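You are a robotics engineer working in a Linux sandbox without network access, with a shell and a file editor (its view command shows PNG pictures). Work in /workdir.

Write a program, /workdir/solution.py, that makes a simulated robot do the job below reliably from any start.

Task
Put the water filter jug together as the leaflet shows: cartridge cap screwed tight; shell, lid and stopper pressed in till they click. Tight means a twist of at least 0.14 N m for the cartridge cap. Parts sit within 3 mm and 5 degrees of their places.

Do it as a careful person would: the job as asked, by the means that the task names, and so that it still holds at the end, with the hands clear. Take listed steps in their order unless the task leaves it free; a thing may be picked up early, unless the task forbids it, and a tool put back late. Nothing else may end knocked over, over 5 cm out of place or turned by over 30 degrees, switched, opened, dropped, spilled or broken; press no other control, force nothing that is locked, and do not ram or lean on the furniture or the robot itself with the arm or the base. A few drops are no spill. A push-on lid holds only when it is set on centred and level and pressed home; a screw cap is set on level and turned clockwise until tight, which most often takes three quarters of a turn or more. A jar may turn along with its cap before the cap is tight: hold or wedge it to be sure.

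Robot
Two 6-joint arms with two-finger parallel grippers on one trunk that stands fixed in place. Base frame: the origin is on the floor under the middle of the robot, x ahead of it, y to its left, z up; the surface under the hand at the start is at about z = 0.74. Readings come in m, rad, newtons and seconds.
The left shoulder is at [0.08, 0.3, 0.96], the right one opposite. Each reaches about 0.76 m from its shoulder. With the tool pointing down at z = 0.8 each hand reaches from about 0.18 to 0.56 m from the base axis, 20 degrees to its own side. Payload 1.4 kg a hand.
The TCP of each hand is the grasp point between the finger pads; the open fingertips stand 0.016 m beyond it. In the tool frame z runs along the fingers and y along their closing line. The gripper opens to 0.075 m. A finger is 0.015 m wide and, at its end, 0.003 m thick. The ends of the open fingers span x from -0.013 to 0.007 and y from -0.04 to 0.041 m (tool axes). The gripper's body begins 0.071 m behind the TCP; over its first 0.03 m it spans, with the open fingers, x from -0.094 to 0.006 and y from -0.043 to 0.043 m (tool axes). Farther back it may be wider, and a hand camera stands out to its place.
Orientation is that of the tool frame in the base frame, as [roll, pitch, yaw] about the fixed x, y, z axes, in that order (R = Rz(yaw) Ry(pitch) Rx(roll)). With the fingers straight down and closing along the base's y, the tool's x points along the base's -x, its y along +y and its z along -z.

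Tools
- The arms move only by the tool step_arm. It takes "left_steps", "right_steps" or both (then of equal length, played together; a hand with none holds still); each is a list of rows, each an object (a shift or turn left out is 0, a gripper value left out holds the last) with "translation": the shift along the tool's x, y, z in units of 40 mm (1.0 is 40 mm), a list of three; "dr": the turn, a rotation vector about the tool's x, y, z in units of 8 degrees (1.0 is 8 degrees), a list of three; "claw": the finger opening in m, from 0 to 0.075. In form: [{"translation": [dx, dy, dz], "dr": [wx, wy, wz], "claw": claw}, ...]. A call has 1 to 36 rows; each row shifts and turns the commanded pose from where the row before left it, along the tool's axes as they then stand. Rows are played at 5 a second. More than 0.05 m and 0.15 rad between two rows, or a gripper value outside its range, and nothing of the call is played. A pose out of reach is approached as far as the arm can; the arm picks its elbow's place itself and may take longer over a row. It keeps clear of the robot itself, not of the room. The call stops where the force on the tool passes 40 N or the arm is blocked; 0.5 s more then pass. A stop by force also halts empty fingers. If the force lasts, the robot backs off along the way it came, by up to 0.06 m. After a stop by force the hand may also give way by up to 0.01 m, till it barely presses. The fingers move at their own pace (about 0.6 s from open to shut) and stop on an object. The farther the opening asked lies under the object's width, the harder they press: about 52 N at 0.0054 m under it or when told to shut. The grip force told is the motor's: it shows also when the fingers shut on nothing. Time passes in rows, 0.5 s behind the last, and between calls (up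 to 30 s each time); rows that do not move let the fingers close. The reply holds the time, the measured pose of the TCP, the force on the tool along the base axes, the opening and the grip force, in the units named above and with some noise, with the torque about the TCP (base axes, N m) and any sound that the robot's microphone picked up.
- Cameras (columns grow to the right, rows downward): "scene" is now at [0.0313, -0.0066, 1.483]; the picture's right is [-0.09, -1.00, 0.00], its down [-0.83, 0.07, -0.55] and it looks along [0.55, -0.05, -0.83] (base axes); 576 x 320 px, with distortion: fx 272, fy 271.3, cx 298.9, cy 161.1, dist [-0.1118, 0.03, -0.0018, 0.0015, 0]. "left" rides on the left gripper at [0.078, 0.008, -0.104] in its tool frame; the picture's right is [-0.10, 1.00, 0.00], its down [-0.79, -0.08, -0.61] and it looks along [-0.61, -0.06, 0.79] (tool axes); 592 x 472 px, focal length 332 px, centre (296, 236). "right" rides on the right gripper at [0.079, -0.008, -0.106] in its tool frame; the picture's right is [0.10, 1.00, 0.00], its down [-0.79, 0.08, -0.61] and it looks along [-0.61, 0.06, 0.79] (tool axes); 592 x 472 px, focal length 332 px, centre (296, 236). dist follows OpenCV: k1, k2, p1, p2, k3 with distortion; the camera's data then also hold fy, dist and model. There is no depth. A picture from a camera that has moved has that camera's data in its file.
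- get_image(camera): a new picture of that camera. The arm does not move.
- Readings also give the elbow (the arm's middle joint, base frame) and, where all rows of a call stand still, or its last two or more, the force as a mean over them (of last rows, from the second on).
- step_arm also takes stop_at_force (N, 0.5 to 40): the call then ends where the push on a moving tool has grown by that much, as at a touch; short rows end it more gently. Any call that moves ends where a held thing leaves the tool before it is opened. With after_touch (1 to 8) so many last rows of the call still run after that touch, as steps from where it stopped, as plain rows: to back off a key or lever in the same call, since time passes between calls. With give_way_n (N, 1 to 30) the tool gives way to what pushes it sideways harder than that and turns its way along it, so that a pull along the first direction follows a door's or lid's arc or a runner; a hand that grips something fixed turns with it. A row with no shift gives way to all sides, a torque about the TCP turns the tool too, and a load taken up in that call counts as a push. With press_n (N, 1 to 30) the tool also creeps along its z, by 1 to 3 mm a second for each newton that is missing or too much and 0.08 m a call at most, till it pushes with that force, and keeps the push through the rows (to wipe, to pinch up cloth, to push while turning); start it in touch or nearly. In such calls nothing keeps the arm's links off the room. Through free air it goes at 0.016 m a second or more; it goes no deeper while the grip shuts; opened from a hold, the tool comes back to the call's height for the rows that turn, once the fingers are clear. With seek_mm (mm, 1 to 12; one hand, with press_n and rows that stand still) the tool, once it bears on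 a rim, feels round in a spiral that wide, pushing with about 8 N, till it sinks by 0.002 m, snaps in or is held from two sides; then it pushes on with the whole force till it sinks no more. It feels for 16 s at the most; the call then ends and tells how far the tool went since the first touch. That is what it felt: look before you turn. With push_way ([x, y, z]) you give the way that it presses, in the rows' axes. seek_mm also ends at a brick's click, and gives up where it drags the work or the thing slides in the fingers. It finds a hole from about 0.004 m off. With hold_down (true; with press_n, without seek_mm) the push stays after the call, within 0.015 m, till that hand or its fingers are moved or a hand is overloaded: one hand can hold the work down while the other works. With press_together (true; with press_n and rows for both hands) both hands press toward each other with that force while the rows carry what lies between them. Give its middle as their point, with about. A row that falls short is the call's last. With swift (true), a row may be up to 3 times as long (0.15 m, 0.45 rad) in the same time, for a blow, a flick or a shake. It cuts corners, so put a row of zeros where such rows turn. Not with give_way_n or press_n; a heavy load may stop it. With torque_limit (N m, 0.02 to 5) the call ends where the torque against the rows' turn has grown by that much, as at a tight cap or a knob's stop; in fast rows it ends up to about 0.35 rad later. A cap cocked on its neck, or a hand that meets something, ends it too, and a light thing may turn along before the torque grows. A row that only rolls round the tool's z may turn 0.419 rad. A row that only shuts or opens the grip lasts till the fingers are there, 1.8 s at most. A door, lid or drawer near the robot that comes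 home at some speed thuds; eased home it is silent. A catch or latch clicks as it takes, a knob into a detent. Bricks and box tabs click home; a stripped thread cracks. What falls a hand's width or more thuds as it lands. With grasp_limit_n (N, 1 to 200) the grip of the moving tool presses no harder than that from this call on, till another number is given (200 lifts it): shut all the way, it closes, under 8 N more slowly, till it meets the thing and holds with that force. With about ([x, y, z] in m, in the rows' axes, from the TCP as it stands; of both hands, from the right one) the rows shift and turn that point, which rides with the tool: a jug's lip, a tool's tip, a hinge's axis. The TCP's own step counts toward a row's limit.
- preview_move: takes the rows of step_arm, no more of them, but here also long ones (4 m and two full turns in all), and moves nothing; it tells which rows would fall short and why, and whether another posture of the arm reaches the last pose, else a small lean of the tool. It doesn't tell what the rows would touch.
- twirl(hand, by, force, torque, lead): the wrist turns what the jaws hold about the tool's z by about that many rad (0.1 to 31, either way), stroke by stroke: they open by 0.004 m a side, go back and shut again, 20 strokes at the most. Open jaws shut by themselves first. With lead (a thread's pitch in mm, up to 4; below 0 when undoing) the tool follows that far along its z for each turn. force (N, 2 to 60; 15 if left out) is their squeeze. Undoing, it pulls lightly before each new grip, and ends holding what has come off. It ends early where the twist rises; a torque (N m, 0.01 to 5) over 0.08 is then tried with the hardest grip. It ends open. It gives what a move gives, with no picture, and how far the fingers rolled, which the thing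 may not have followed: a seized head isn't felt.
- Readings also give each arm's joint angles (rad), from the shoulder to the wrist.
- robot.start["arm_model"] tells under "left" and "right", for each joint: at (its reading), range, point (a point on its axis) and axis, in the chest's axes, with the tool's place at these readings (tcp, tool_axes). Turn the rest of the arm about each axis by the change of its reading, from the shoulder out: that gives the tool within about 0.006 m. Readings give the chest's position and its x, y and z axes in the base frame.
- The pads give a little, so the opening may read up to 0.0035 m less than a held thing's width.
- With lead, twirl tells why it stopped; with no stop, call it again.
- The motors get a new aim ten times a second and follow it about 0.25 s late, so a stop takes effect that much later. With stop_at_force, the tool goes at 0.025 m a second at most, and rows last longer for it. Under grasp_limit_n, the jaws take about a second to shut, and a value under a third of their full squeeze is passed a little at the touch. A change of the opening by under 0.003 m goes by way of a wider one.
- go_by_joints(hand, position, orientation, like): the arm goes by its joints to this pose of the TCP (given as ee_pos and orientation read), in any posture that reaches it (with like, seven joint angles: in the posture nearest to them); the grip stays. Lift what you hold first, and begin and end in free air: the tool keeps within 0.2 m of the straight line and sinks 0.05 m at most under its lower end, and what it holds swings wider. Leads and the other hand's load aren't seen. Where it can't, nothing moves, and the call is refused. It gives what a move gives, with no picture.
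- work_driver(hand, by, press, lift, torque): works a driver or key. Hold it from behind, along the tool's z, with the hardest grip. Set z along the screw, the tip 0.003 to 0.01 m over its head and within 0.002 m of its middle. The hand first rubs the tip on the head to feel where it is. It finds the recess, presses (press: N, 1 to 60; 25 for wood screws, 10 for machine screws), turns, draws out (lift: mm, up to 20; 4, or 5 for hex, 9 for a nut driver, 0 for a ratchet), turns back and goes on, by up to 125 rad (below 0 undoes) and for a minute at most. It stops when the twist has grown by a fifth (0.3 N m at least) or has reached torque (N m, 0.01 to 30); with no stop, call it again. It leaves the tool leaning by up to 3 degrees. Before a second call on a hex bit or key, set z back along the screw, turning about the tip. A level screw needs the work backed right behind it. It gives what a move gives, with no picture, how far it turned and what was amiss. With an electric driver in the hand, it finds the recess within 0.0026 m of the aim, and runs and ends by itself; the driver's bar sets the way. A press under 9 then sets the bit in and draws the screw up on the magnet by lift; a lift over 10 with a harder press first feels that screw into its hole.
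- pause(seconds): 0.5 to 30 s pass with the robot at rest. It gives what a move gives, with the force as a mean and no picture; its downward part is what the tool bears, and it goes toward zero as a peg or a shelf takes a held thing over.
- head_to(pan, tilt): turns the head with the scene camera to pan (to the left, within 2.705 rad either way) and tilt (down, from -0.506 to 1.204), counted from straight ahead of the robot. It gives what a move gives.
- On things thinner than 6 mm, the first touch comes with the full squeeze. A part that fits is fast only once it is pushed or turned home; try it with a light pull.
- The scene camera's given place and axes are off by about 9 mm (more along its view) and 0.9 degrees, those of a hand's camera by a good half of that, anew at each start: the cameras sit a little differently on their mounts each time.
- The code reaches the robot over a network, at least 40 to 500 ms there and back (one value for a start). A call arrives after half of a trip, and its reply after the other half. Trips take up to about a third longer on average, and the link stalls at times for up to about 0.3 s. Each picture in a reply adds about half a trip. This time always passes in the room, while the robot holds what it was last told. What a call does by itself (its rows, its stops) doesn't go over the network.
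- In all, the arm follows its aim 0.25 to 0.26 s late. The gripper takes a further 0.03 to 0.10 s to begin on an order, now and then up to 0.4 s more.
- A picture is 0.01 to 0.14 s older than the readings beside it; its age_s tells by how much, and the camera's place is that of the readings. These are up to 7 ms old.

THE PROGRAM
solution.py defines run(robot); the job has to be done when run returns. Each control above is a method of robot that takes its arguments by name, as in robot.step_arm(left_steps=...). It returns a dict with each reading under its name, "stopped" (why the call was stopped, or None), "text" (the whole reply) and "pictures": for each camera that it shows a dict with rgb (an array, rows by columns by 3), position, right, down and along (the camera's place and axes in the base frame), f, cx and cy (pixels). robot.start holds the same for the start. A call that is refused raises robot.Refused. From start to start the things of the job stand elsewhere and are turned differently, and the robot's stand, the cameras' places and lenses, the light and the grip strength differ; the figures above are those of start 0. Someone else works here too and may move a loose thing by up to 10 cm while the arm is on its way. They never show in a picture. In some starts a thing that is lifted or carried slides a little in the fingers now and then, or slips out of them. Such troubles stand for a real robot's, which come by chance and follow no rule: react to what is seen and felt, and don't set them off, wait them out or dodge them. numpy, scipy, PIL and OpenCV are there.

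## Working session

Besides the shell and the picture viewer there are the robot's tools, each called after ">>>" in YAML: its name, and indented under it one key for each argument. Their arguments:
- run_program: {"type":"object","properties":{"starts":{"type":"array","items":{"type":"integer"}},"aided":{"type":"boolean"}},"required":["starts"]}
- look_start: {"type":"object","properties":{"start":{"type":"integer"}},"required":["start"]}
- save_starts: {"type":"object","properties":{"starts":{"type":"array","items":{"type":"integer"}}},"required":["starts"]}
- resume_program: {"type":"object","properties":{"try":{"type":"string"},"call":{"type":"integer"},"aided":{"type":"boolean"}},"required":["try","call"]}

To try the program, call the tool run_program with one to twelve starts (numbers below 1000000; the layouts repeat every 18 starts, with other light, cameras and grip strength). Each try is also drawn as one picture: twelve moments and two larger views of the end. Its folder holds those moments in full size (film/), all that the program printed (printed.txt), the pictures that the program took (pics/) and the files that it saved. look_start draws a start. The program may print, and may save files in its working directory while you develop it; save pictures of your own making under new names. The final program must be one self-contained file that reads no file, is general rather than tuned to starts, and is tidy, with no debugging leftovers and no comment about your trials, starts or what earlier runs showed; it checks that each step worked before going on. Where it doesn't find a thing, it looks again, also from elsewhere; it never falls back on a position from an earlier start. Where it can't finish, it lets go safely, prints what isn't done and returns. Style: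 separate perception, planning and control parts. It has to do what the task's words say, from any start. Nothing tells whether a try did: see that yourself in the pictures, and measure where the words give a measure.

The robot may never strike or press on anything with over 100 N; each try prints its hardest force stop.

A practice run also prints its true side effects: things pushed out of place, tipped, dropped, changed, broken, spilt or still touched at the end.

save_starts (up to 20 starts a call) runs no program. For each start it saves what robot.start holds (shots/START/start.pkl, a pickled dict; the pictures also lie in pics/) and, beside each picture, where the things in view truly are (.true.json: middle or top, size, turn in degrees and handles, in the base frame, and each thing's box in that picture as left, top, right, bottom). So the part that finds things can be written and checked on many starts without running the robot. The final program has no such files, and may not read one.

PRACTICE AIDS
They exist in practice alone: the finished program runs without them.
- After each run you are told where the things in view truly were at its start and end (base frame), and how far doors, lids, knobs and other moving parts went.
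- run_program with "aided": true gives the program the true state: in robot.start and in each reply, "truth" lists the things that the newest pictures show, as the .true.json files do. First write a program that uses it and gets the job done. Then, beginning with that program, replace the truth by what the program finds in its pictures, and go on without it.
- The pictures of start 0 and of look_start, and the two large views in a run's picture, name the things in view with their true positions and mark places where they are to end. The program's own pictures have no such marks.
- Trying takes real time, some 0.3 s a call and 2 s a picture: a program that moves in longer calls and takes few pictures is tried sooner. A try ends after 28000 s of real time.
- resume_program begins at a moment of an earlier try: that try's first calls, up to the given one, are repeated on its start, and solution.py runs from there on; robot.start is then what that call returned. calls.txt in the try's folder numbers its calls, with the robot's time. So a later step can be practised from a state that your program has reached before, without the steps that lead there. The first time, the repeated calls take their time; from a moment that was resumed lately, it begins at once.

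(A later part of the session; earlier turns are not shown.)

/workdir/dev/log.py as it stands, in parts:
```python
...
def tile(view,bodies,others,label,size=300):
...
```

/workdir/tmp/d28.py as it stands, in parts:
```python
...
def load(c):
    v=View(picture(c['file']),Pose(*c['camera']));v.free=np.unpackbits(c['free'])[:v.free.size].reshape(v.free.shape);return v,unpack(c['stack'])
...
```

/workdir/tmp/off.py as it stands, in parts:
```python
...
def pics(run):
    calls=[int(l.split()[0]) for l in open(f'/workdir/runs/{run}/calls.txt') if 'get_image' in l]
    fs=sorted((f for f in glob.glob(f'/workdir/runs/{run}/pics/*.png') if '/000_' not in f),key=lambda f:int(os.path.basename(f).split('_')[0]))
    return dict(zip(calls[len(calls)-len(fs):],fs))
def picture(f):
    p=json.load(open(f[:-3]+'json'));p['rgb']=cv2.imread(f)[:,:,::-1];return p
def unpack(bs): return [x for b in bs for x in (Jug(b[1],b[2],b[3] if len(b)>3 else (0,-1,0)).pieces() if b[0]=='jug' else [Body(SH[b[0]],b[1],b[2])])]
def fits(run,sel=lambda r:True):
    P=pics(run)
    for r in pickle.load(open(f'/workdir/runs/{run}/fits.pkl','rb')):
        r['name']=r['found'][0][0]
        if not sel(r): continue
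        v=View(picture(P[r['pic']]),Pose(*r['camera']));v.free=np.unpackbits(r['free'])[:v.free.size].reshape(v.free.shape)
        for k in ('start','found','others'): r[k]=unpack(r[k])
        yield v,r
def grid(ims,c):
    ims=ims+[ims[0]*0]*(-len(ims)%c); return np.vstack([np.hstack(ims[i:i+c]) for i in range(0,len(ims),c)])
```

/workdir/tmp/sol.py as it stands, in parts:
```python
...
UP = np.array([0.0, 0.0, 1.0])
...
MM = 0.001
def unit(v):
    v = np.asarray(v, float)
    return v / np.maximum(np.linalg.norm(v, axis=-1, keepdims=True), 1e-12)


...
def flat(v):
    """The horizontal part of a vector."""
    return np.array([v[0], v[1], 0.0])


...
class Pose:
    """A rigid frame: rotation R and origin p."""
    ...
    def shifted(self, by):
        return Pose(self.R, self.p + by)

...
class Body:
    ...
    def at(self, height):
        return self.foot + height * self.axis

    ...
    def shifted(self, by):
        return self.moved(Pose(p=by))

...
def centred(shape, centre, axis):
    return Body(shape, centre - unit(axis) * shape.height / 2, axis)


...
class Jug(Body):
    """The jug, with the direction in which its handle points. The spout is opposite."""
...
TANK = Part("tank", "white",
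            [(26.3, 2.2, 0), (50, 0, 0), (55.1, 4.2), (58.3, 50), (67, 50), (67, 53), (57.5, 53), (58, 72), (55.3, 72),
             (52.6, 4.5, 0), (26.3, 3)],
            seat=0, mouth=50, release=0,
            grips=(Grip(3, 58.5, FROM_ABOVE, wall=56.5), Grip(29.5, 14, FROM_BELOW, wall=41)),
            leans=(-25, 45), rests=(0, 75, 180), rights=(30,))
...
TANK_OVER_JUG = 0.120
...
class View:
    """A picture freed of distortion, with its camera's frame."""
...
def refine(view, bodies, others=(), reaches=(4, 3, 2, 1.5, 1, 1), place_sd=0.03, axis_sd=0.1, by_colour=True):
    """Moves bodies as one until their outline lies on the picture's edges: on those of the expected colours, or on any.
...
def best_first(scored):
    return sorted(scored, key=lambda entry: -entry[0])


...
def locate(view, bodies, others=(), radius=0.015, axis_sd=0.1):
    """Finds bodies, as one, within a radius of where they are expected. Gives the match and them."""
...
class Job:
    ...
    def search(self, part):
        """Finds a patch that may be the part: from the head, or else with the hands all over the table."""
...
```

View /workdir/tmp/blk.png

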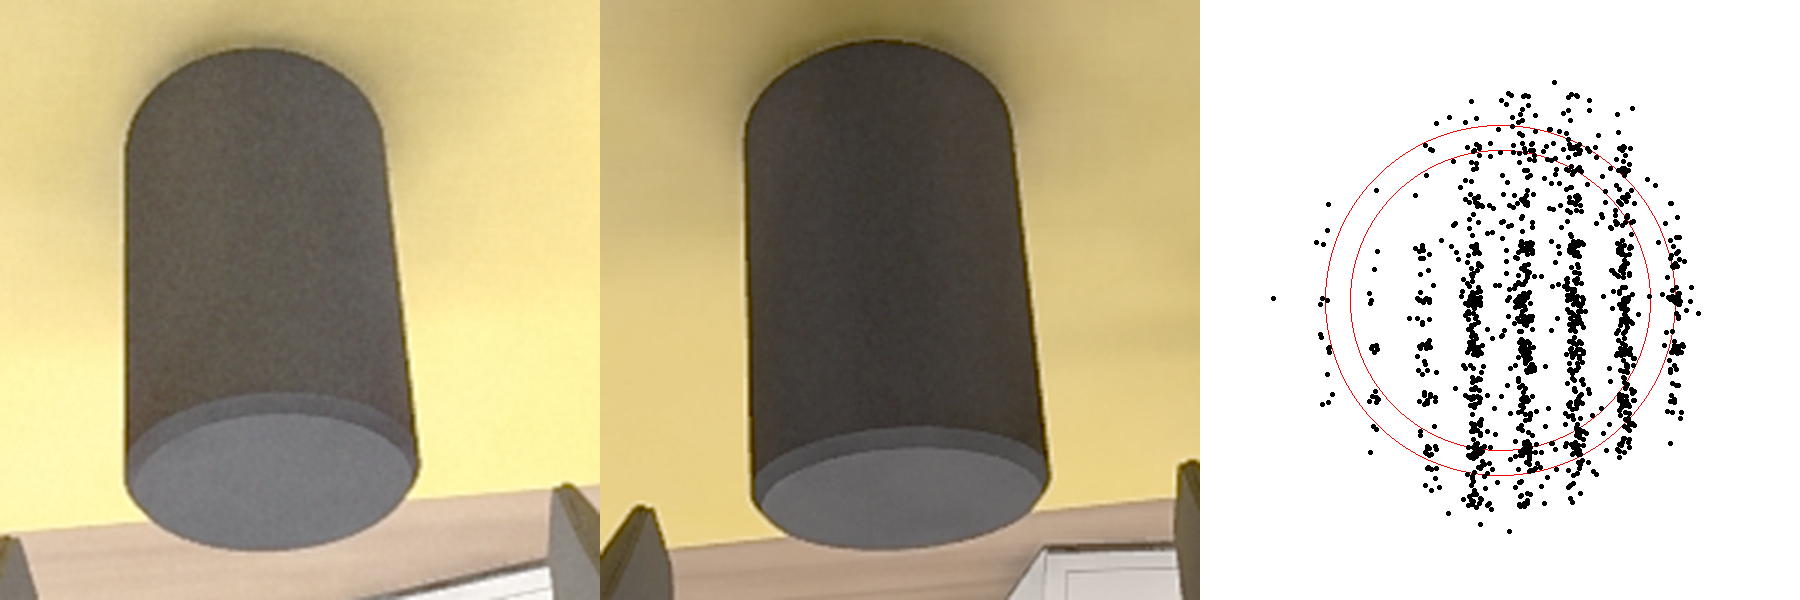

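```bash
cd /workdir; cat tmp/off.py; sed -n 1,330p src/20_vision.py
```

```text
import sys,json,pickle,glob,time,os; sys.path.insert(0,'/workdir/tmp')
from sol import *
import sol
np.set_printoptions(precision=1,suppress=True,linewidth=170)
SH={s.name:s for s in (JUG,*PARTS)}
src=open('/workdir/dev/log.py').read(); exec(src[src.index('def tile'):src.index('def keep')]); exec(src[src.index('def mm'):src.index('_call=')])
def pics(run):
    calls=[int(l.split()[0]) for l in open(f'/workdir/runs/{run}/calls.txt') if 'get_image' in l]
    fs=sorted((f for f in glob.glob(f'/workdir/runs/{run}/pics/*.png') if '/000_' not in f),key=lambda f:int(os.path.basename(f).split('_')[0]))
    return dict(zip(calls[len(calls)-len(fs):],fs))
def picture(f):
    p=json.load(open(f[:-3]+'json'));p['rgb']=cv2.imread(f)[:,:,::-1];return p
def unpack(bs): return [x for b in bs for x in (Jug(b[1],b[2],b[3] if len(b)>3 else (0,-1,0)).pieces() if b[0]=='jug' else [Body(SH[b[0]],b[1],b[2])])]
def fits(run,sel=lambda r:True):
    P=pics(run)
    for r in pickle.load(open(f'/workdir/runs/{run}/fits.pkl','rb')):
        r['name']=r['found'][0][0]
        if not sel(r): continue
        v=View(picture(P[r['pic']]),Pose(*r['camera']));v.free=np.unpackbits(r['free'])[:v.free.size].reshape(v.free.shape)
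        for k in ('start','found','others'): r[k]=unpack(r[k])
        yield v,r
def grid(ims,c):
    ims=ims+[ims[0]*0]*(-len(ims)%c); return np.vstack([np.hstack(ims[i:i+c]) for i in range(0,len(ims),c)])
# ======================================================================================
# Perception: fitting outlines to pictures
# ======================================================================================

PAINT = {"white": (200, 202, 200), "blue": (55, 105, 185), "black": (40, 40, 42)}
GROUND_PAINT = (125.0, 95.0, 60.0)
GLASS_STEP = (-1.3, 0.0, 1.3)  # a wall of the jug makes things bluer; a step longer than 1 lets fainter edges count
# One finger's outline as its hand's camera sees it, in tool axes, y counted from the pad.
FINGER = MM * np.array([(3.2, 25.2, -60.2), (5.6, 23.3, -49.4), (5.5, 7.5, -11.4), (5.3, 2.6, 16.3),
                        (3.9, 0.3, 16.8), (-8.6, -0.4, 12.9), (-55.4, 2.5, -40.2)])


def sample(image, xy):
    """Bilinear look-up of an image at pixel positions of shape (n, m, 2)."""
    xy = xy.astype(np.float32)
    return cv2.remap(image, xy[..., 0], xy[..., 1], cv2.INTER_LINEAR, borderMode=cv2.BORDER_REPLICATE)


def ramp(value, low, high):
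    return np.clip((value - low) / (high - low), 0, 1)


def camera_of(picture):
    axes = np.c_[picture["right"], picture["down"], picture["along"]]
    return Pose(Rotation.from_matrix(axes).as_matrix(), picture["position"])


def finger_outlines(opening):
    return [(FINGER + [0, opening / 2, 0]) * [1, side, 1] for side in (1, -1)]


class View:
    """A picture freed of distortion, with its camera's frame."""

    def __init__(self, picture, camera=None, zoom=1):
        self.camera = camera or camera_of(picture)
        self.f = zoom * float(picture["f"])
        self.middle = zoom * np.array([picture["cx"], picture["cy"]]) - 0.5
        self.rgb = np.asarray(picture["rgb"], np.float32)
        if "dist" in picture:
            lens = np.array([[picture["f"], 0, picture["cx"] - 0.5],
                             [0, picture["fy"], picture["cy"] - 0.5],
                             [0, 0, 1]])
            ideal = np.array([[self.f, 0, self.middle[0]], [0, self.f, self.middle[1]], [0, 0, 1]])
            size = (zoom * self.rgb.shape[1], zoom * self.rgb.shape[0])
            maps = cv2.initUndistortRectifyMap(lens, np.array(picture["dist"], float), None, ideal, size, cv2.CV_32FC1)
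            self.rgb = cv2.remap(self.rgb, *maps, cv2.INTER_CUBIC, borderMode=cv2.BORDER_REPLICATE).clip(0, 255)
        elif zoom != 1:
            self.rgb = cv2.resize(self.rgb, None, fx=zoom, fy=zoom, interpolation=cv2.INTER_CUBIC).clip(0, 255)
        self.smooth = cv2.GaussianBlur(self.rgb, (0, 0), 0.6)
        self.brightness = np.median(self.rgb[::8, ::8].mean(2)) + 10
        self.gx = cv2.Scharr(self.smooth, -1, 1, 0) / 32
        self.gy = cv2.Scharr(self.smooth, -1, 0, 1) / 32
        self.free = np.zeros(self.rgb.shape[:2], np.uint8)
        self.free[3:-3, 3:-3] = 1
        self._coarse = None

    def project(self, points):
        local = (np.asarray(points) - self.camera.p) @ self.camera.R
        return self.middle + self.f * local[..., :2] / np.maximum(local[..., 2:], 0.005)

    def rays(self, pixels):
        xy = (np.asarray(pixels, float) - self.middle) / self.f
        return np.concatenate([xy, np.ones_like(xy[..., :1])], -1) @ self.camera.R.T

    def on_level(self, pixels, z):
        """The points at height z that these pixels show."""
        rays = self.rays(pixels)
        return self.camera.p + rays * (z - self.camera.p[2]) / np.minimum(rays[..., 2:], -1e-3)

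    def shows(self, pixels):
        x, y = np.rint(pixels).astype(int).T
        return self.free[np.clip(y, 0, len(self.free) - 1), np.clip(x, 0, self.free.shape[1] - 1)] > 0

    def overlap(self, a, b):
        """Whether two bodies may overlap in the picture."""
        sights = [body.centre - self.camera.p for body in (a, b)]
        sizes = [np.hypot(body.shape.radius, body.shape.height / 2) / norm(sight)
                 for body, sight in zip((a, b), sights)]
        return angle_between(*sights) < np.arcsin(np.minimum(sizes, 1)).sum()

    def cover(self, points, margin=3):
        """Leaves out the area that a polygon in space hides."""
        polygon = [np.rint(self.project(points)).astype(np.int32)]
        cv2.fillPoly(self.free, polygon, 0)
        cv2.polylines(self.free, polygon, True, 0, 2 * margin + 1)

    def cover_gripper(self, tool, opening):
        for finger in finger_outlines(opening):
            self.cover(tool.apply(finger))
        self.cover(tool.apply([(5 * MM, y, z) for y, z in ((-0.1, -0.057), (0.1, -0.057), (0.1, -0.1), (-0.1, -0.1))]))

    def normals(self, points, tangents):
        along = unit(self.project(points + 1e-4 * tangents) - self.project(points))
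        return along[:, ::-1] * [1, -1]

    def slopes(self, points, normals):
        """How far each point's image moves along its normal, per metre that the point moves."""
        local = (points - self.camera.p) @ self.camera.R
        depth = local[:, 2:]
        return (self.f / depth * np.c_[normals, -(normals * local[:, :2] / depth).sum(1)]) @ self.camera.R.T

    def paint(self, pixels, bodies):
        """The colours that the bodies, lit from above, should have at these pixels."""
        rays = self.rays(pixels)
        depth, colour = np.full(len(rays), np.inf), np.tile(GROUND_PAINT, (len(rays), 1))
        for body in bodies:
            t, normal = body.cast(self.camera.p, rays)
            nearer = t < depth
            depth[nearer] = t[nearer]
            colour[nearer] = (0.6 + 0.4 * normal[nearer, 2:]) * PAINT[body.shape.colour]
        return colour

    def edges(self, pixels, normals, contrast, reach):
        """For each outline point: how far along its normal the best fitting edge lies, and how clear it is."""
        steps = np.arange(-2 * reach - 1, 2 * reach + 1.01, 0.5)
        xy = pixels[:, None] + steps[:, None] * normals[:, None]
        gx, gy = sample(self.gx, xy), sample(self.gy, xy)
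        nx, ny = normals.T[:, :, None, None].astype(np.float32)
        crossing, along = gx * nx + gy * ny, gx * ny - gy * nx
        size = np.sqrt(np.einsum("ijk,ijk->ij", crossing, crossing))
        level = 1.2 + 0.02 * sample(self.smooth, xy[:, ::3]).mean(axis=(1, 2))[:, None]
        level /= np.linalg.norm(contrast, axis=1, keepdims=True).clip(1)
        clear = np.maximum(size - 1.5 * np.sqrt(np.einsum("ijk,ijk->ij", along, along)), 0) / level
        clear = clear ** 2 / (1 + clear ** 2) * (0.8 + 0.2 * np.tanh(clear / 6))
        clear *= np.einsum("ijk,ik->ij", crossing, contrast.astype(np.float32)) >= -0.1 * size
        before, here, after = size[:, :-2], size[:, 1:-1], size[:, 2:]
        clear = clear[:, 1:-1] * ((here >= before) & (here > after))
        offset = steps[1:-1] + 0.25 * np.clip((after - before) / np.maximum(2 * here - before - after, 1e-6), -1, 1)
        pick = np.arange(len(pixels)), (clear * np.exp(-0.5 * (offset / reach) ** 2)).argmax(1)
        return offset[pick], clear[pick]

    def coarse(self):
        """Colour gradients at half size, scaled by the brightness around them, in a blank frame."""
        if self._coarse is None:
            small = cv2.pyrDown(self.rgb)
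            scale = self.free[::2, ::2, None] / (48 + cv2.blur(small.mean(2), (7, 7))[..., None])
            self._coarse = [np.pad(scale * cv2.Scharr(small, -1, *d), ((80, 80), (80, 80), (0, 0)))
                            for d in ((1, 0), (0, 1))]
        return self._coarse


def outline(view, bodies, others=(), pitch=3.0):
    """The visible edge points of bodies, their tangents, and the colour step expected across each."""
    eye = view.camera.p
    solid = [b for b in (*bodies, *others) if b.shape.colour in PAINT]
    pieces = []
    for body in bodies:
        points, tangents, outward = body.lines(eye, pitch * norm(body.centre - eye) / view.f)
        near = [other for other in solid if view.overlap(body, other)]
        seen = view.shows(view.project(points))
        for other in near:
            seen[seen] = other.crossings(eye, points[seen] + 0.15 * MM * outward[seen] - eye).min((0, 2)) > 1
        points, tangents = points[seen], tangents[seen]
        pixels, normals = view.project(points), view.normals(points, tangents)
        if body.shape.colour in PAINT:
            before, after = np.split(view.paint(np.vstack([pixels - 0.5 * normals, pixels + 0.5 * normals]), near), 2)
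            step = after - before
            pieces.append((points, tangents, unit(step) * (np.linalg.norm(step, axis=1)[:, None] > 18)))
        else:
            before, after = (np.isfinite(body.crossings(eye, view.rays(pixels + s * normals))).sum((0, 2))
                             for s in (-0.5, 0.5))
            edge = before != after
            pieces.append((points[edge], tangents[edge], np.outer(np.sign(after - before)[edge], GLASS_STEP)))
    return [np.vstack(column) for column in zip(*pieces)]


def shares(pixels):
    """Weights by which outline points that fall on the same spot count as one."""
    _, spot, crowd = np.unique(pixels // 2.5 @ [1, 10000], return_inverse=True, return_counts=True)
    return 1 / crowd[spot]


def robust_step(jacobian, offset, clear, reach, stiffness, so_far):
    """One step of a reweighted least-squares fit to edges under a prior. Also gives each point's agreement."""
    step = np.zeros(len(so_far))
    for _ in range(4):
        weighted = jacobian.T * (clear / (1 + ((offset - jacobian @ step) / (0.5 * reach)) ** 2) ** 1.5)
        step = np.linalg.solve(weighted @ jacobian + stiffness, weighted @ offset - stiffness @ so_far)
    return step, clear * np.exp(-0.5 * ((offset - jacobian @ step) / 0.8) ** 2)


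def refine(view, bodies, others=(), reaches=(4, 3, 2, 1.5, 1, 1), place_sd=0.03, axis_sd=0.1, by_colour=True):
    """Moves bodies as one until their outline lies on the picture's edges: on those of the expected colours, or on any.
    Gives the match, 0 to 1, and them."""
    pivot, total, moved = bodies[0].centre, np.zeros(6), list(bodies)
    stiffness = 4 * np.diag(np.r_[np.ones(3) * place_sd, np.ones(3) * axis_sd] ** -2)
    for reach in reaches:
        points, tangents, contrast = outline(view, moved, others)
        if len(points) < 15:
            return 0.0, moved
        normals = view.normals(points, tangents)
        offset, clear = view.edges(view.project(points), normals, contrast * by_colour, reach)
        slope = view.slopes(points, normals)
        jacobian = np.c_[slope, np.cross(points - moved[0].centre, slope)]
        step, agreement = robust_step(jacobian, offset, clear, reach, stiffness, total)
        total += step
        moved = [b.moved(Pose().turned(rot(total[3:]), pivot).shifted(total[:3])) for b in bodies]
    weights = shares(view.project(points))
    return float(agreement @ weights / (weights.sum() + 5)), moved


def slide(view, bodies, others, window, count=3):
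    """Slides the bodies' outline over a window of the picture. Gives the best scores with the bodies moved there."""
    points, tangents, contrast = outline(view, bodies, others, 5.0)
    if len(points) < 12:
        return []
    keep = slice(None, None, 1 + len(points) // 160)
    cells = np.rint(view.project(points[keep]) / 2).astype(int) + 80
    normals = view.normals(points[keep], tangents[keep])
    half = int(np.clip(window / 2, 2, 78))
    score = np.zeros((2 * half + 1, 2 * half + 1), np.float32)
    for (x, y), (nx, ny), step in zip(cells, normals.astype(np.float32), contrast[keep].astype(np.float32)):
        gx, gy = (g[y - half:y + half + 1, x - half:x + half + 1] for g in view.coarse())
        crossing, along = gx * nx + gy * ny, gx * ny - gy * nx
        size, stray = (np.einsum("ijk,ijk->ij", gradient, gradient) for gradient in (crossing, along))
        score += (crossing @ step >= 0) * size / (1 / max(1, step @ step) + size + 6 * stray)
    ys, xs = np.nonzero(score >= cv2.dilate(score, np.ones((5, 5))))
    eye, centre, found = view.camera.p, bodies[0].centre, []
    for i in np.argsort(-score[ys, xs])[:count]:
        ray = view.rays(view.project(centre) + 2.0 * np.array([xs[i] - half, ys[i] - half]))
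        shift = ray * ((centre - eye) @ view.camera.R[:, 2]) + eye - centre
        found.append((float(score[ys[i], xs[i]]) / (len(cells) + 3), [b.shifted(shift) for b in bodies]))
    return found


def best_first(scored):
    return sorted(scored, key=lambda entry: -entry[0])


def likeness(view, bodies, others):
    """1 if the picture has the first body's colour where that body should show, and down to a half if it hasn't."""
    body, eye = bodies[0], view.camera.p
    middle, rim = view.project(body.centre), view.project(body.rims()[::5])
    pixels = np.vstack([middle + share * (rim - middle) for share in (0.4, 0.85)])
    rays = view.rays(pixels)
    depth = body.cast(eye, rays)[0]
    seen = view.shows(pixels) & np.isfinite(depth)
    for other in (*bodies[1:], *others):
        if other.shape.colour in PAINT and view.overlap(body, other):
            seen &= other.cast(eye, rays)[0] > depth
    if seen.mean() < 0.1:
        return 1.0
    colours = sample(view.smooth, pixels[None, seen])[0] + 10
    blueness, light = np.median(colours[:, 2] / colours[:, 0]), np.median(colours.mean(1)) / view.brightness
    alike = {"white": ramp(blueness, 0.62, 0.76) * ramp(blueness, 1.7, 1.35) * ramp(light, 0.4, 0.6),
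             "blue": ramp(blueness, 1.0, 1.25), "black": ramp(light, 1.2, 0.9)}
    return 0.5 + 0.5 * float(alike.get(body.shape.colour, 1))


def locate(view, bodies, others=(), radius=0.015, axis_sd=0.1):
    """Finds bodies, as one, within a radius of where they are expected. Gives the match and them."""
    def ranked(fits):
        return best_first((score * (likeness(view, moved, others) if radius > 0.01 else 1), moved)
                          for score, moved in fits)

    sight = bodies[0].centre - view.camera.p
    steps = int(np.clip(radius / (0.03 * norm(sight)), 1, 4))
    candidates = []
    for depth in np.linspace(-0.8, 0.8, 2 * steps + 1) * radius:
        deeper = [b.shifted(unit(sight) * depth) for b in bodies]
        candidates += slide(view, deeper, others, view.f * radius / norm(sight))
    starts = [bodies] + [moved for _, moved in ranked(candidates)[:4]]
    _, found = ranked(refine(view, start, others, axis_sd=axis_sd) for start in starts)[0]
    return ranked(refine(view, found, others, (*wider, 1.5, 1, 1), axis_sd=axis_sd)
                  for wider in ((), (9, 6, 4, 3, 2)))[0]


def locate_thoroughly(view, bodies, others, radius):
    """Finds bodies whose outline is faint or mostly hidden. That easily misleads, so several leans are tried."""
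    leans = [Pose().turned(rot(3 * DEG * axis), bodies[0].centre)
             for axis in np.vstack([np.zeros(3), np.eye(2, 3), -np.eye(2, 3)])]
    return best_first(locate(view, [body.moved(lean) for body in bodies], others, radius, 0.06) for lean in leans)[0]


def calibrate_mount(shots, stated):
    """Where a hand's camera truly sits in the tool frame, from (picture, opening) pairs that show the fingers."""
    views = [View(picture) for picture, _ in shots]
    models = []
    for _, opening in shots:
        rows = [(a + s * (b - a), side * unit(b - a))
                for side, finger in zip((1, -1), finger_outlines(opening))
                for a, b, count in zip(finger, finger[1:], (6, 24, 10, 2, 5, 24))
                for s in (np.arange(count) + 1.5) / (count + 2)]
        models.append([np.array(column) for column in zip(*rows)])
    stiffness = np.diag([0.004 ** -2] * 3 + [0.006 ** -2] * 3)

    def fit(error, reaches):
        for reach in reaches:
            terms = []
            for view, (points, tangents) in zip(views, models):
                view.camera = Pose(rot(error[3:]) @ stated.R, stated.p + error[:3])
                pixels, normals = view.project(points), view.normals(points, tangents)
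                offset, clear = view.edges(pixels, normals, np.full((len(points), 3), -0.58), reach)
                slope = view.slopes(points, normals)
                jacobian = -np.c_[slope, np.cross(points - view.camera.p, slope)]
                terms.append((jacobian, offset, clear * view.shows(pixels)))
            step, agreement = robust_step(*map(np.concatenate, zip(*terms)), reach, stiffness, error)
            error = error + step
        return float(agreement.mean()), error

    starts = [np.r_[stated.R @ shift, 0, 0, 0] for shift in 0.008 * np.vstack([np.zeros(3), np.eye(3), -np.eye(3)])]
    _, error = best_first(fit(start, (12, 10, 8, 6, 4, 3, 2)) for start in starts)[0]
    match, error = fit(error, (2, 1.5, 1, 1, 1))
    return match, Pose(rot(error[3:]) @ stated.R, stated.p + error[:3])
```

```bash
cd /workdir; sed -n 1,200p src/10_parts.py; ls tmp/*.py | tr '\n' ' '; nproc
```

```text
# ======================================================================================
# The parts
# ======================================================================================

class Shape:
    """A body of revolution. The profile lists (radius, height) in mm: out along the underside,
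    up the outer wall and back in over the top. A third entry of 0 marks a corner that shows no line."""

    def __init__(self, name, colour, profile):
        self.name, self.colour = name, colour
        self.corners = np.array([c[:2] for c in profile], float) * MM
        self.sharp = np.array([c[0] > 0 and c[2:] != (0,) for c in profile])
        self.ends = np.roll(self.corners, -1, axis=0)
        self.normals = unit((self.ends - self.corners)[:, ::-1] * [1, -1])
        self.radius, self.height = self.corners.max(axis=0)


class Body:
    """A shape at a place: the middle of its underside and the direction of its axis. A held one also has a grip."""

    def __init__(self, shape, foot, axis=UP, grip=None):
        self.shape, self.foot, self.axis, self.grip = shape, np.array(foot, float), unit(axis), grip

    def at(self, height):
        return self.foot + height * self.axis

    @property
    def centre(self):
        return self.at(self.shape.height / 2)

    @property
    def top(self):
        return self.at(self.shape.height)

    @property
    def tilt(self):
        return angle_between(self.axis, UP)

    def moved(self, pose):
        return Body(self.shape, pose.apply(self.foot), pose.R @ self.axis, self.grip)

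    def shifted(self, by):
        return self.moved(Pose(p=by))

    def distance(self, points):
        """How far points are from the body; below zero inside it. Far points get a quick lower bound."""
        local = points - self.foot
        z = local @ self.axis
        r = np.sqrt(np.maximum(np.einsum("ij,ij->i", local, local) - z * z, 0))
        half = self.shape.height / 2
        distance = np.hypot((r - self.shape.radius).clip(0), (np.abs(z - half) - half).clip(0))
        near = distance < 0.025
        if near.any():
            side = self.shape.ends - self.shape.corners
            offset = np.c_[r[near], z[near]][:, None] - self.shape.corners
            share = ((offset * side).sum(2) / (side ** 2).sum(1)).clip(0, 1)
            gaps = np.linalg.norm(offset - share[..., None] * side, axis=2)
            spans = (offset[..., 1] > 0) != (offset[..., 1] > side[:, 1])
            beyond = (offset[..., 1] * side[:, 0] - offset[..., 0] * side[:, 1]) * side[:, 1] > 0
            distance[near] = gaps.min(1) * (1 - 2 * ((spans & beyond).sum(1) % 2))
        return distance

    def extent(self):
        """The heights of the body's lowest and highest points."""
        r, z = self.shape.corners.T
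        middle, spread = self.foot[2] + z * self.axis[2], r * np.sin(self.tilt)
        return (middle - spread).min(), (middle + spread).max()

    def rims(self):
        """Points all round each corner of the profile."""
        e1, e2 = across(self.axis)
        phi = np.linspace(0, 2 * np.pi, 24, endpoint=False)[:, None, None]
        r, z = self.shape.corners.T[:, :, None]
        return (self.foot + z * self.axis + r * (np.cos(phi) * e1 + np.sin(phi) * e2)).reshape(-1, 3)

    def crossings(self, eye, rays):
        """Where rays from the eye cross each face, twice at most: multiples of the rays, infinite where they don't."""
        start = eye - self.foot
        z0, dz = start @ self.axis, (rays @ self.axis)[:, None]
        side0, side = start - z0 * self.axis, rays - dz * self.axis
        a, b, c = (side ** 2).sum(1)[:, None], (side @ side0)[:, None], side0 @ side0
        (r1, h1), (r2, h2) = self.shape.corners.T, self.shape.ends.T
        level = np.abs(h2 - h1) < 1e-6
        slope = (r2 - r1) / np.where(level, 1, h2 - h1)
        r0, dr = r1 + slope * (z0 - h1), slope * dz
        qa, qb, qc = a - dr * dr, b - r0 * dr, c - r0 * r0
        with np.errstate(all="ignore"):
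            t = (-qb + np.sqrt(qb * qb - qa * qc) * [[[-1]], [[1]]]) / qa
            h = z0 + t * dz
            hits = np.where(~level & (t > 0) & ((h - h1) * (h - h2) <= 0), t, np.inf)
            t = (h1 - z0) / dz
            r = np.sqrt(a * t * t + 2 * b * t + c)
            hits[0] = np.where(level & (t > 0) & ((r - r1) * (r - r2) <= 0), t, hits[0])
        return hits

    def cast(self, eye, rays):
        """Where rays from the eye first meet the body: multiples of each ray, and the normals there."""
        hits = self.crossings(eye, rays).min(0)
        t, normal = hits.min(1), self.shape.normals[hits.argmin(1)]
        local = eye + np.where(np.isfinite(t), t, 0)[:, None] * rays - self.foot
        return t, normal[:, :1] * unit(local - np.outer(local @ self.axis, self.axis)) + normal[:, 1:] * self.axis

    def lines(self, eye, spacing):
        """Points along the rims and the flanks seen from the eye, with tangents and outward directions."""
        shape = self.shape
        e1, e2 = across(self.axis, eye - self.foot)
        eye_r, eye_z = (eye - self.foot) @ e1, (eye - self.foot) @ self.axis
        rows = []
        for i, ((r, z), (r2, z2), (nr, nz)) in enumerate(zip(shape.corners, shape.ends, shape.normals)):
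            if shape.sharp[i]:
                phi = np.linspace(-np.pi, np.pi, max(10, int(2 * np.pi * r / spacing)), endpoint=False)
                out = unit(shape.normals[i] + shape.normals[i - 1])
                rows.append(np.c_[phi, np.tile([r, z, *out, 0], (len(phi), 1))])
            count = int(np.hypot(r2 - r, z2 - z) / spacing + 0.3)
            cosine = (nr * r - nz * (eye_z - z)) / (nr * eye_r) if nr > 0.5 else 1
            if count and abs(cosine) < 1:
                s = (np.arange(count) + 0.5) / count
                for phi in (np.arccos(cosine), -np.arccos(cosine)):
                    rows.append(np.c_[np.full(count, phi), r + s * (r2 - r), z + s * (z2 - z),
                                      np.tile([nr, nz, 1], (count, 1))])
        phi, r, z, nr, nz, flank = np.vstack(rows).T[:, :, None]
        radial = np.cos(phi) * e1 + np.sin(phi) * e2
        tangent = np.where(flank > 0, nr * self.axis - nz * radial, np.cos(phi) * e2 - np.sin(phi) * e1)
        return self.foot + r * radial + z * self.axis, tangent, nr * radial + nz * self.axis


def centred(shape, centre, axis):
    return Body(shape, centre - unit(axis) * shape.height / 2, axis)


def turned_over(body):
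    return Body(body.shape, body.top, -body.axis)


def rod(name, colour, start, end, radius):
    length = norm(end - start) / MM
    profile = [(0, 0), (radius / MM, 0, 0), (radius / MM, length, 0), (0, length)]
    return Body(Shape(name, colour, profile), start, end - start)


class Jug(Body):
    """The jug, with the direction in which its handle points. The spout is opposite."""

    HANDLE = MM * np.array([[(66, 31), (91, 41)], [(100.5, 52), (104.5, 132)], [(93, 146), (68, 147)]])
    # The angles from the handle's direction at which a sight finds both flanks free of the handle and the spout.
    CLEAR_SIGHTS = DEG * np.array([-135, -120, -28, -14, 0, 14, 28, 120, 135, 180])

    def __init__(self, foot, axis, handle):
        super().__init__(JUG, foot, axis)
        self.handle = across(self.axis, handle)[0]

    def moved(self, pose):
        return Jug(pose.apply(self.foot), pose.R @ self.axis, pose.R @ self.handle)

    def pieces(self):
        """The jug itself and the three bars of its handle."""
        ends = self.foot + self.HANDLE @ np.array([self.handle, self.axis])
        return [self] + [rod("handle", "blue", start, end, 7.7 * MM) for start, end in ends]

    def distance(self, points):
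        local = (points - self.foot) @ np.c_[(*across(self.axis, self.handle), self.axis)]
        return np.min([super().distance(points), box_distance(local, (0.087, 0, 0.089), (0.05, 0.016, 0.132)),
                       box_distance(local, (-0.069, 0, 0.11), (0.016, 0.024, 0.12))], axis=0)

    def lines(self, eye, spacing):
        lines = super().lines(eye, spacing)
        round_there = (lines[0] - self.foot) @ self.handle > -0.05
        return [column[round_there] for column in lines]


class Grip:
    """A way to pinch a part, in mm and degrees.

    width: the thickness between the pads.
    height: the height on the part to which the fingertips reach.
    leans: the angles that the fingers may make with the part's axis. Without them, the middle of the pads
        is at that height, and the fingers may come from any side.
    wall: the radius of the wall, if only that is pinched.
    lengthwise: whether the pads are on the part's two ends instead."""

    def __init__(self, width, height, leans=None, wall=0, lengthwise=False):
        self.width, self.height, self.wall, self.lengthwise = width * MM, height * MM, wall * MM, lengthwise
        self.any_side = leans is None
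        self.leans = np.array(leans or range(-180, 180, 15)) * DEG
        self.opening = min(MAX_OPENING, self.width + 0.03)


class Part(Shape):
    """A shape that is to be fitted, with what it takes to handle it, in mm and degrees.

    seat, mouth, release: heights over the fitted tank's underside of the part's own underside when it
        is home, of the rim that it has to pass, and of its underside when the fingers let go.
    grips: first the one with which it is fitted, then those with which it can be moved or turned over.
    leans: the least and the most that the fingers may lean from the axis at the jug, to keep clear of the
        tank and see it.
    rests, rights: the tilts at which it can lie on a table, and some from which it rights itself.
    press: the finger opening with which it is pressed till it, or what is under it, clicks."""

    def __init__(self, name, colour, profile, seat, mouth, release, grips, leans, rests, rights, press=None):
        super().__init__(name, colour, profile)
tmp/a1.py tmp/a10.py tmp/a11.py tmp/a2.py tmp/a3.py tmp/a4.py tmp/a5.py tmp/a6.py tmp/a7.py tmp/a8.py tmp/a9.py tmp/b1.py tmp/b10.py tmp/b11.py tmp/b12.py tmp/b13.py tmp/b2.py tmp/b3.py tmp/b4.py tmp/b5.py tmp/b6.py tmp/b7.py tmp/b8.py tmp/b9.py tmp/bias.py tmp/cover.py tmp/cover2.py tmp/d1.py tmp/d10.py tmp/d11.py tmp/d12.py tmp/d13.py tmp/d14.py tmp/d15.py tmp/d2.py tmp/d20.py tmp/d21.py tmp/d22.py tmp/d23.py tmp/d24.py tmp/d25.py tmp/d26.py tmp/d27.py tmp/d28.py tmp/d29.py tmp/d3.py tmp/d30.py tmp/d4.py tmp/d5.py tmp/d6.py tmp/d7.py tmp/d8.py tmp/d9.py tmp/e_.py tmp/e_f.py tmp/e_head.py tmp/e_o.py tmp/e_t.py tmp/e_t2.py tmp/e_w.py tmp/ed.py tmp/final_solution.py tmp/fing.py tmp/kin0.py tmp/kin1.py tmp/lagfit.py tmp/mock.py tmp/off.py tmp/plan_test.py tmp/prof.py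 tmp/same.py tmp/sheet.py tmp/sol.py tmp/sol_old.py tmp/st.py tmp/surv.py tmp/t.py tmp/tab.py tmp/tl.py tmp/v1.py tmp/wrap.py 2
```

```bash
cd /workdir; cat > tmp/o1.py <<'E'
from off import *
import re
cv2.setNumThreads(1)
data=[]
for d in sorted(glob.glob('/workdir/runs/0*/fits.pkl')):
    run=d.split('/')[3]
    if run[:3] not in ('022','029','032','033'): continue
    L=open(d[:-8]+'log.txt').read().split('\n');truth=[]
    for a,b in zip(L,L[1:]):
        if 'OFFSET' in a:
            m=re.search(r'TRUTH jug \[(.*?)\] (\S+) \| tank \[(.*?)\]',b);truth.append((float(m[2]),np.array(m[3].split(),float)))
    P=pics(run);F=[r for r in pickle.load(open(d,'rb')) if r['label']=='offset']
    assert len(F)==len(truth)
    for r,t in zip(F,truth): data.append(dict(r,run=run,file=P[r['pic']],yaw=t[0],true=t[1]))
pickle.dump(data,open('/workdir/tmp/offsets.pkl','wb'));print(len(data))
def view(r):
    v=View(picture(r['file']),Pose(*r['camera']));v.free=np.unpackbits(r['free'])[:v.free.size].reshape(v.free.shape);return v
ims=[]
for r in [r for r in data if r['run'] in ('032_start147','033_start151')][-2:]+[r for r in data if r['run']=='032_start147'][-2:]:
    v=view(r);j=unpack(r['found'])[:1];ims.append(tile(v,j,unpack(r['others']),r['run'],900))
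cv2.imwrite('/workdir/tmp/o.png',grid(ims,2))
E
cd tmp; python o1.py
```

```text
317
```

View /workdir/tmp/o.png

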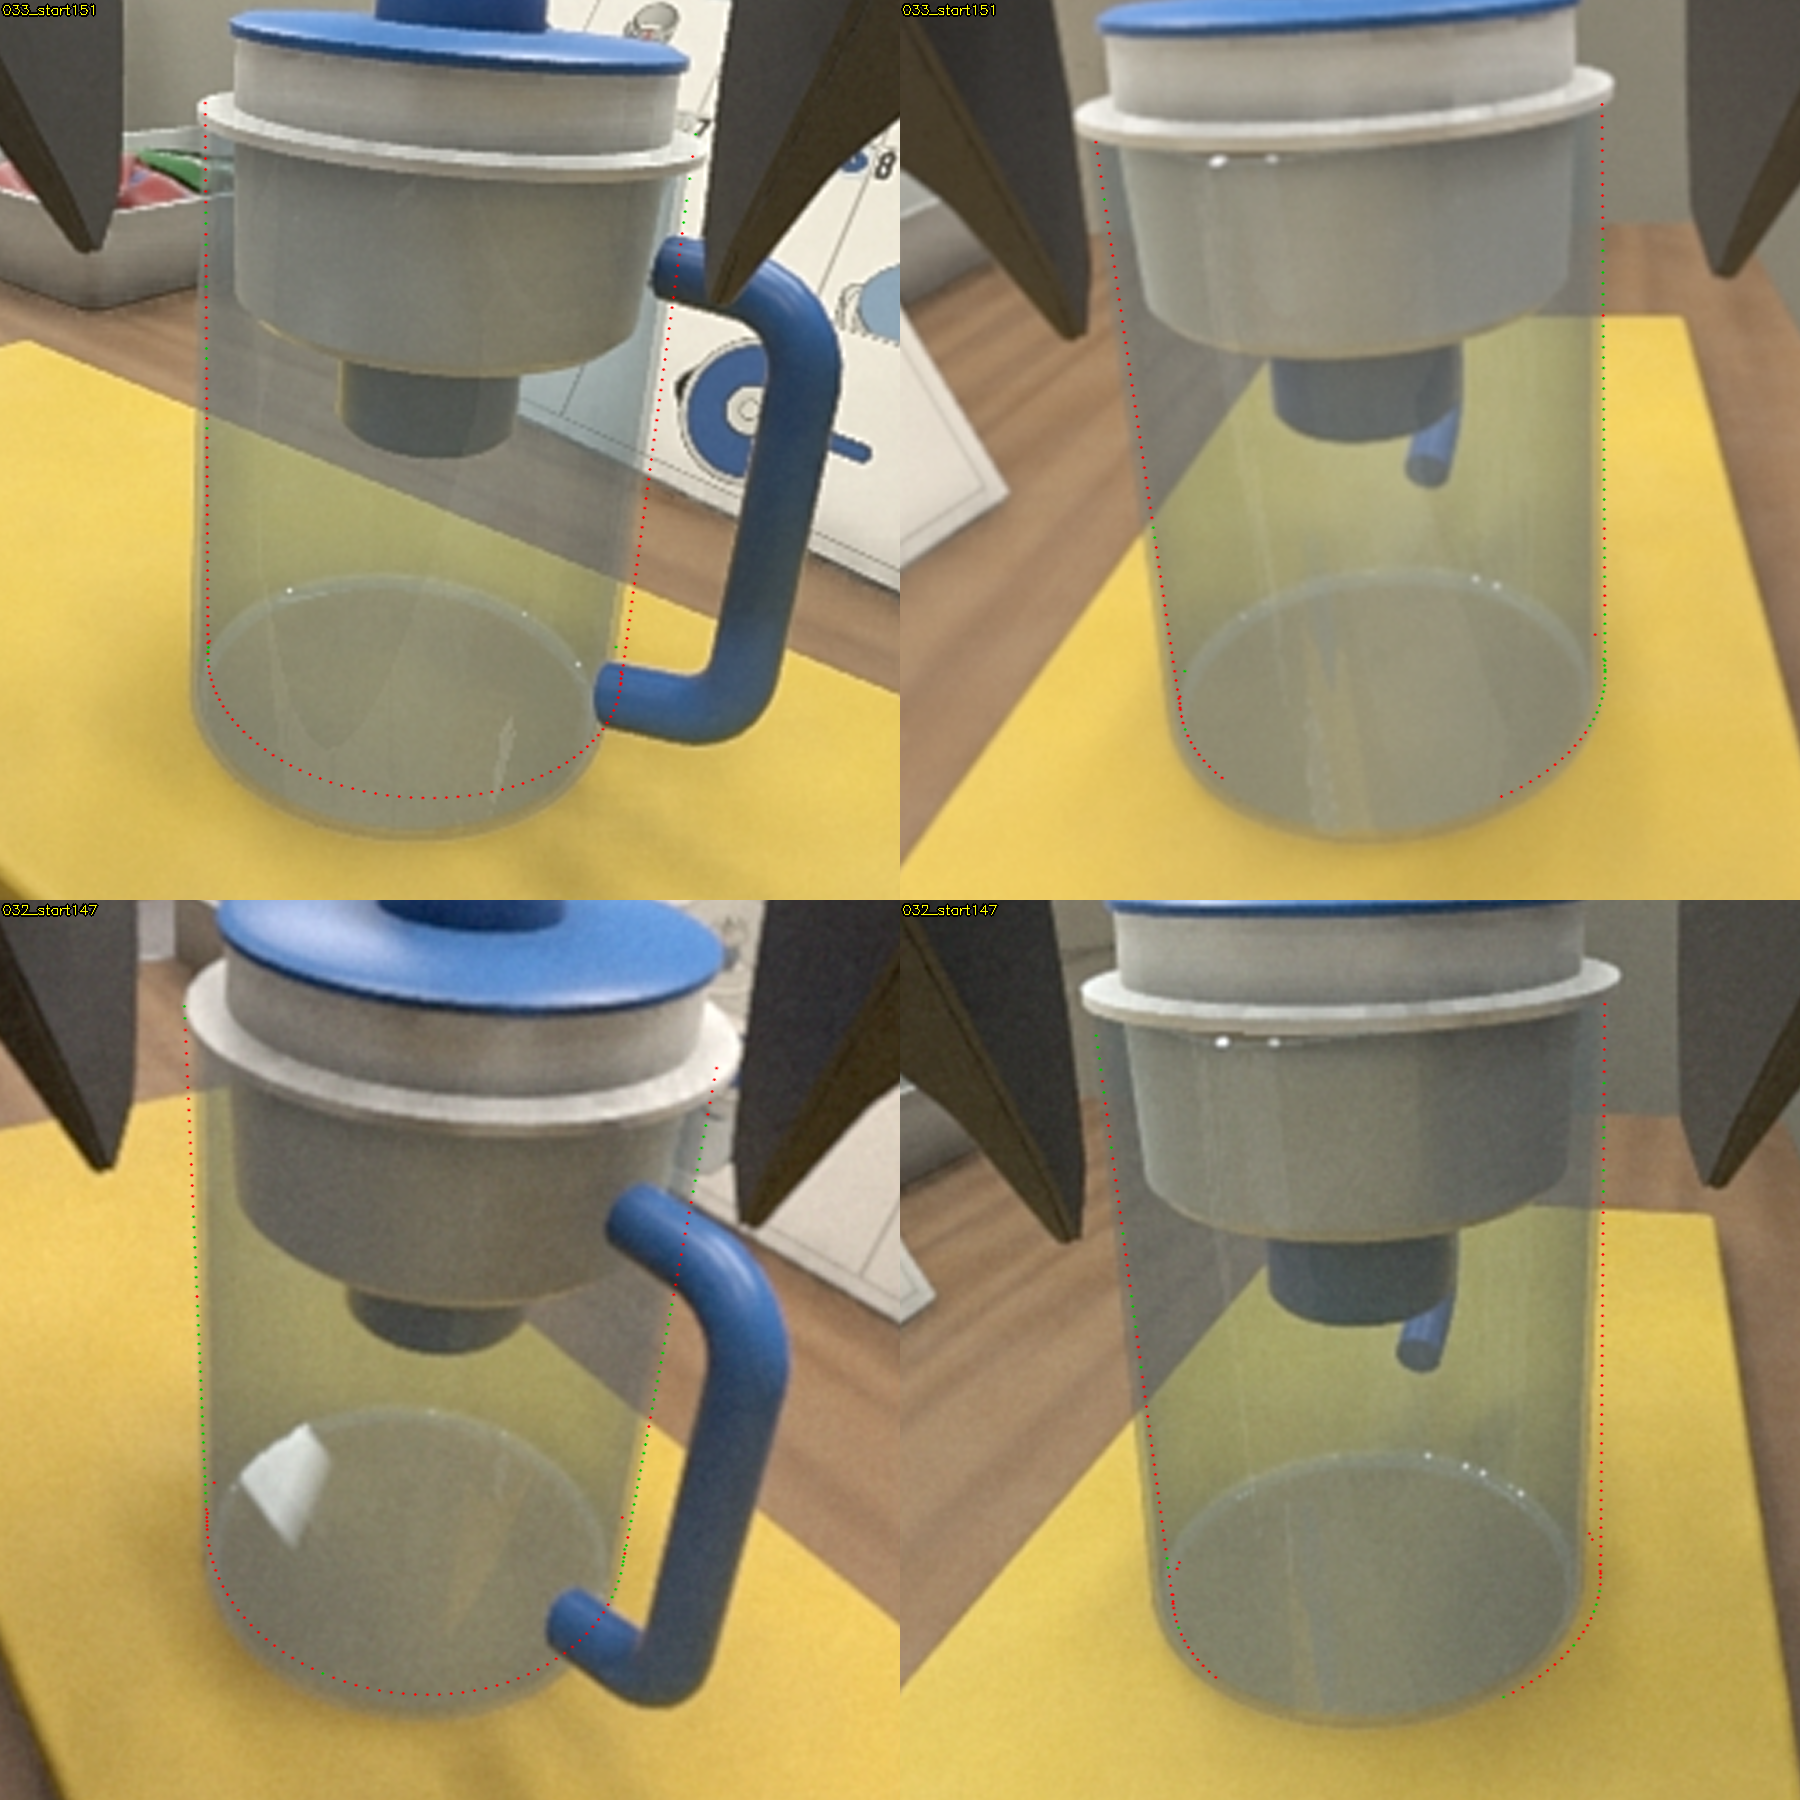

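```bash
cd /workdir; cat > tmp/o2.py <<'E'
from off import *
from multiprocessing import Pool
cv2.setNumThreads(1)
data=pickle.load(open('/workdir/tmp/offsets.pkl','rb'))
def view(r):
    v=View(picture(r['file']),Pose(*r['camera']));v.free=np.unpackbits(r['free'])[:v.free.size].reshape(v.free.shape);return v
def inner(r):
    v=view(r);stack=unpack(r['others']);handle=r['found'][0][3]
    _, stack = locate(v, stack, (), 0.035, 0.05)
    sight = unit(flat(stack[0].foot - v.camera.p))
    shifts = [MM * (farther * sight + higher * UP) for farther in (-8, 0, 8) for higher in (-3, 0, 3)]
    found, stack = best_first(refine(v, [b.shifted(shift) for b in stack], (), (6, 4, 3, 2, 1.5, 1, 1)) for shift in shifts)[0]
    _, stack = refine(v, stack, (), (1.5, 1, 1), by_colour=False)
    jug = Jug(stack[0].at(-TANK_OVER_JUG), stack[0].axis, handle)
    starts = [jug.shifted(aside * MM * np.cross(UP, sight)) for aside in (-3, -1.5, 0, 1.5, 3)]
    match, (jug,) = best_first(refine(v, [start], stack, (3, 2, 1.5, 1, 1), (0.005, 0.005, 0.001), 0.02) for start in starts)[0]
    tank = centred(TANK, stack[0].centre, jug.axis)
    _, (tank,) = refine(v, [tank], stack[1:], (2, 1.5, 1, 1), axis_sd=2e-4, by_colour=False)
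    pk=lambda bs:[(b.shape.name,b.foot,b.axis,getattr(b,'handle',None)) for b in bs]
    return dict(r,stack=pk(stack),jug=pk([jug]),tank=pk([tank]),m=(found,match))
if __name__=='__main__':
    with Pool(2) as p: out=p.map(inner,data)
    pickle.dump(out,open('/workdir/tmp/offsets2.pkl','wb'))
    ims=[]
    for r in [r for r in out if r['run']=='033_start151'][-2:]+[r for r in out if r['run']=='032_start147'][-2:]:
        v=view(r);ims.append(tile(v,unpack(r['jug'])[:1]+unpack(r['tank']),unpack(r['stack'])[1:],r['run'],900))
    cv2.imwrite('/workdir/tmp/o.png',grid(ims,2))
E
cd tmp; time OMP_NUM_THREADS=1 OPENBLAS_NUM_THREADS=1 python o2.py
```

```text
real	3m17.232s
user	6m27.592s
sys	0m1.865s
```

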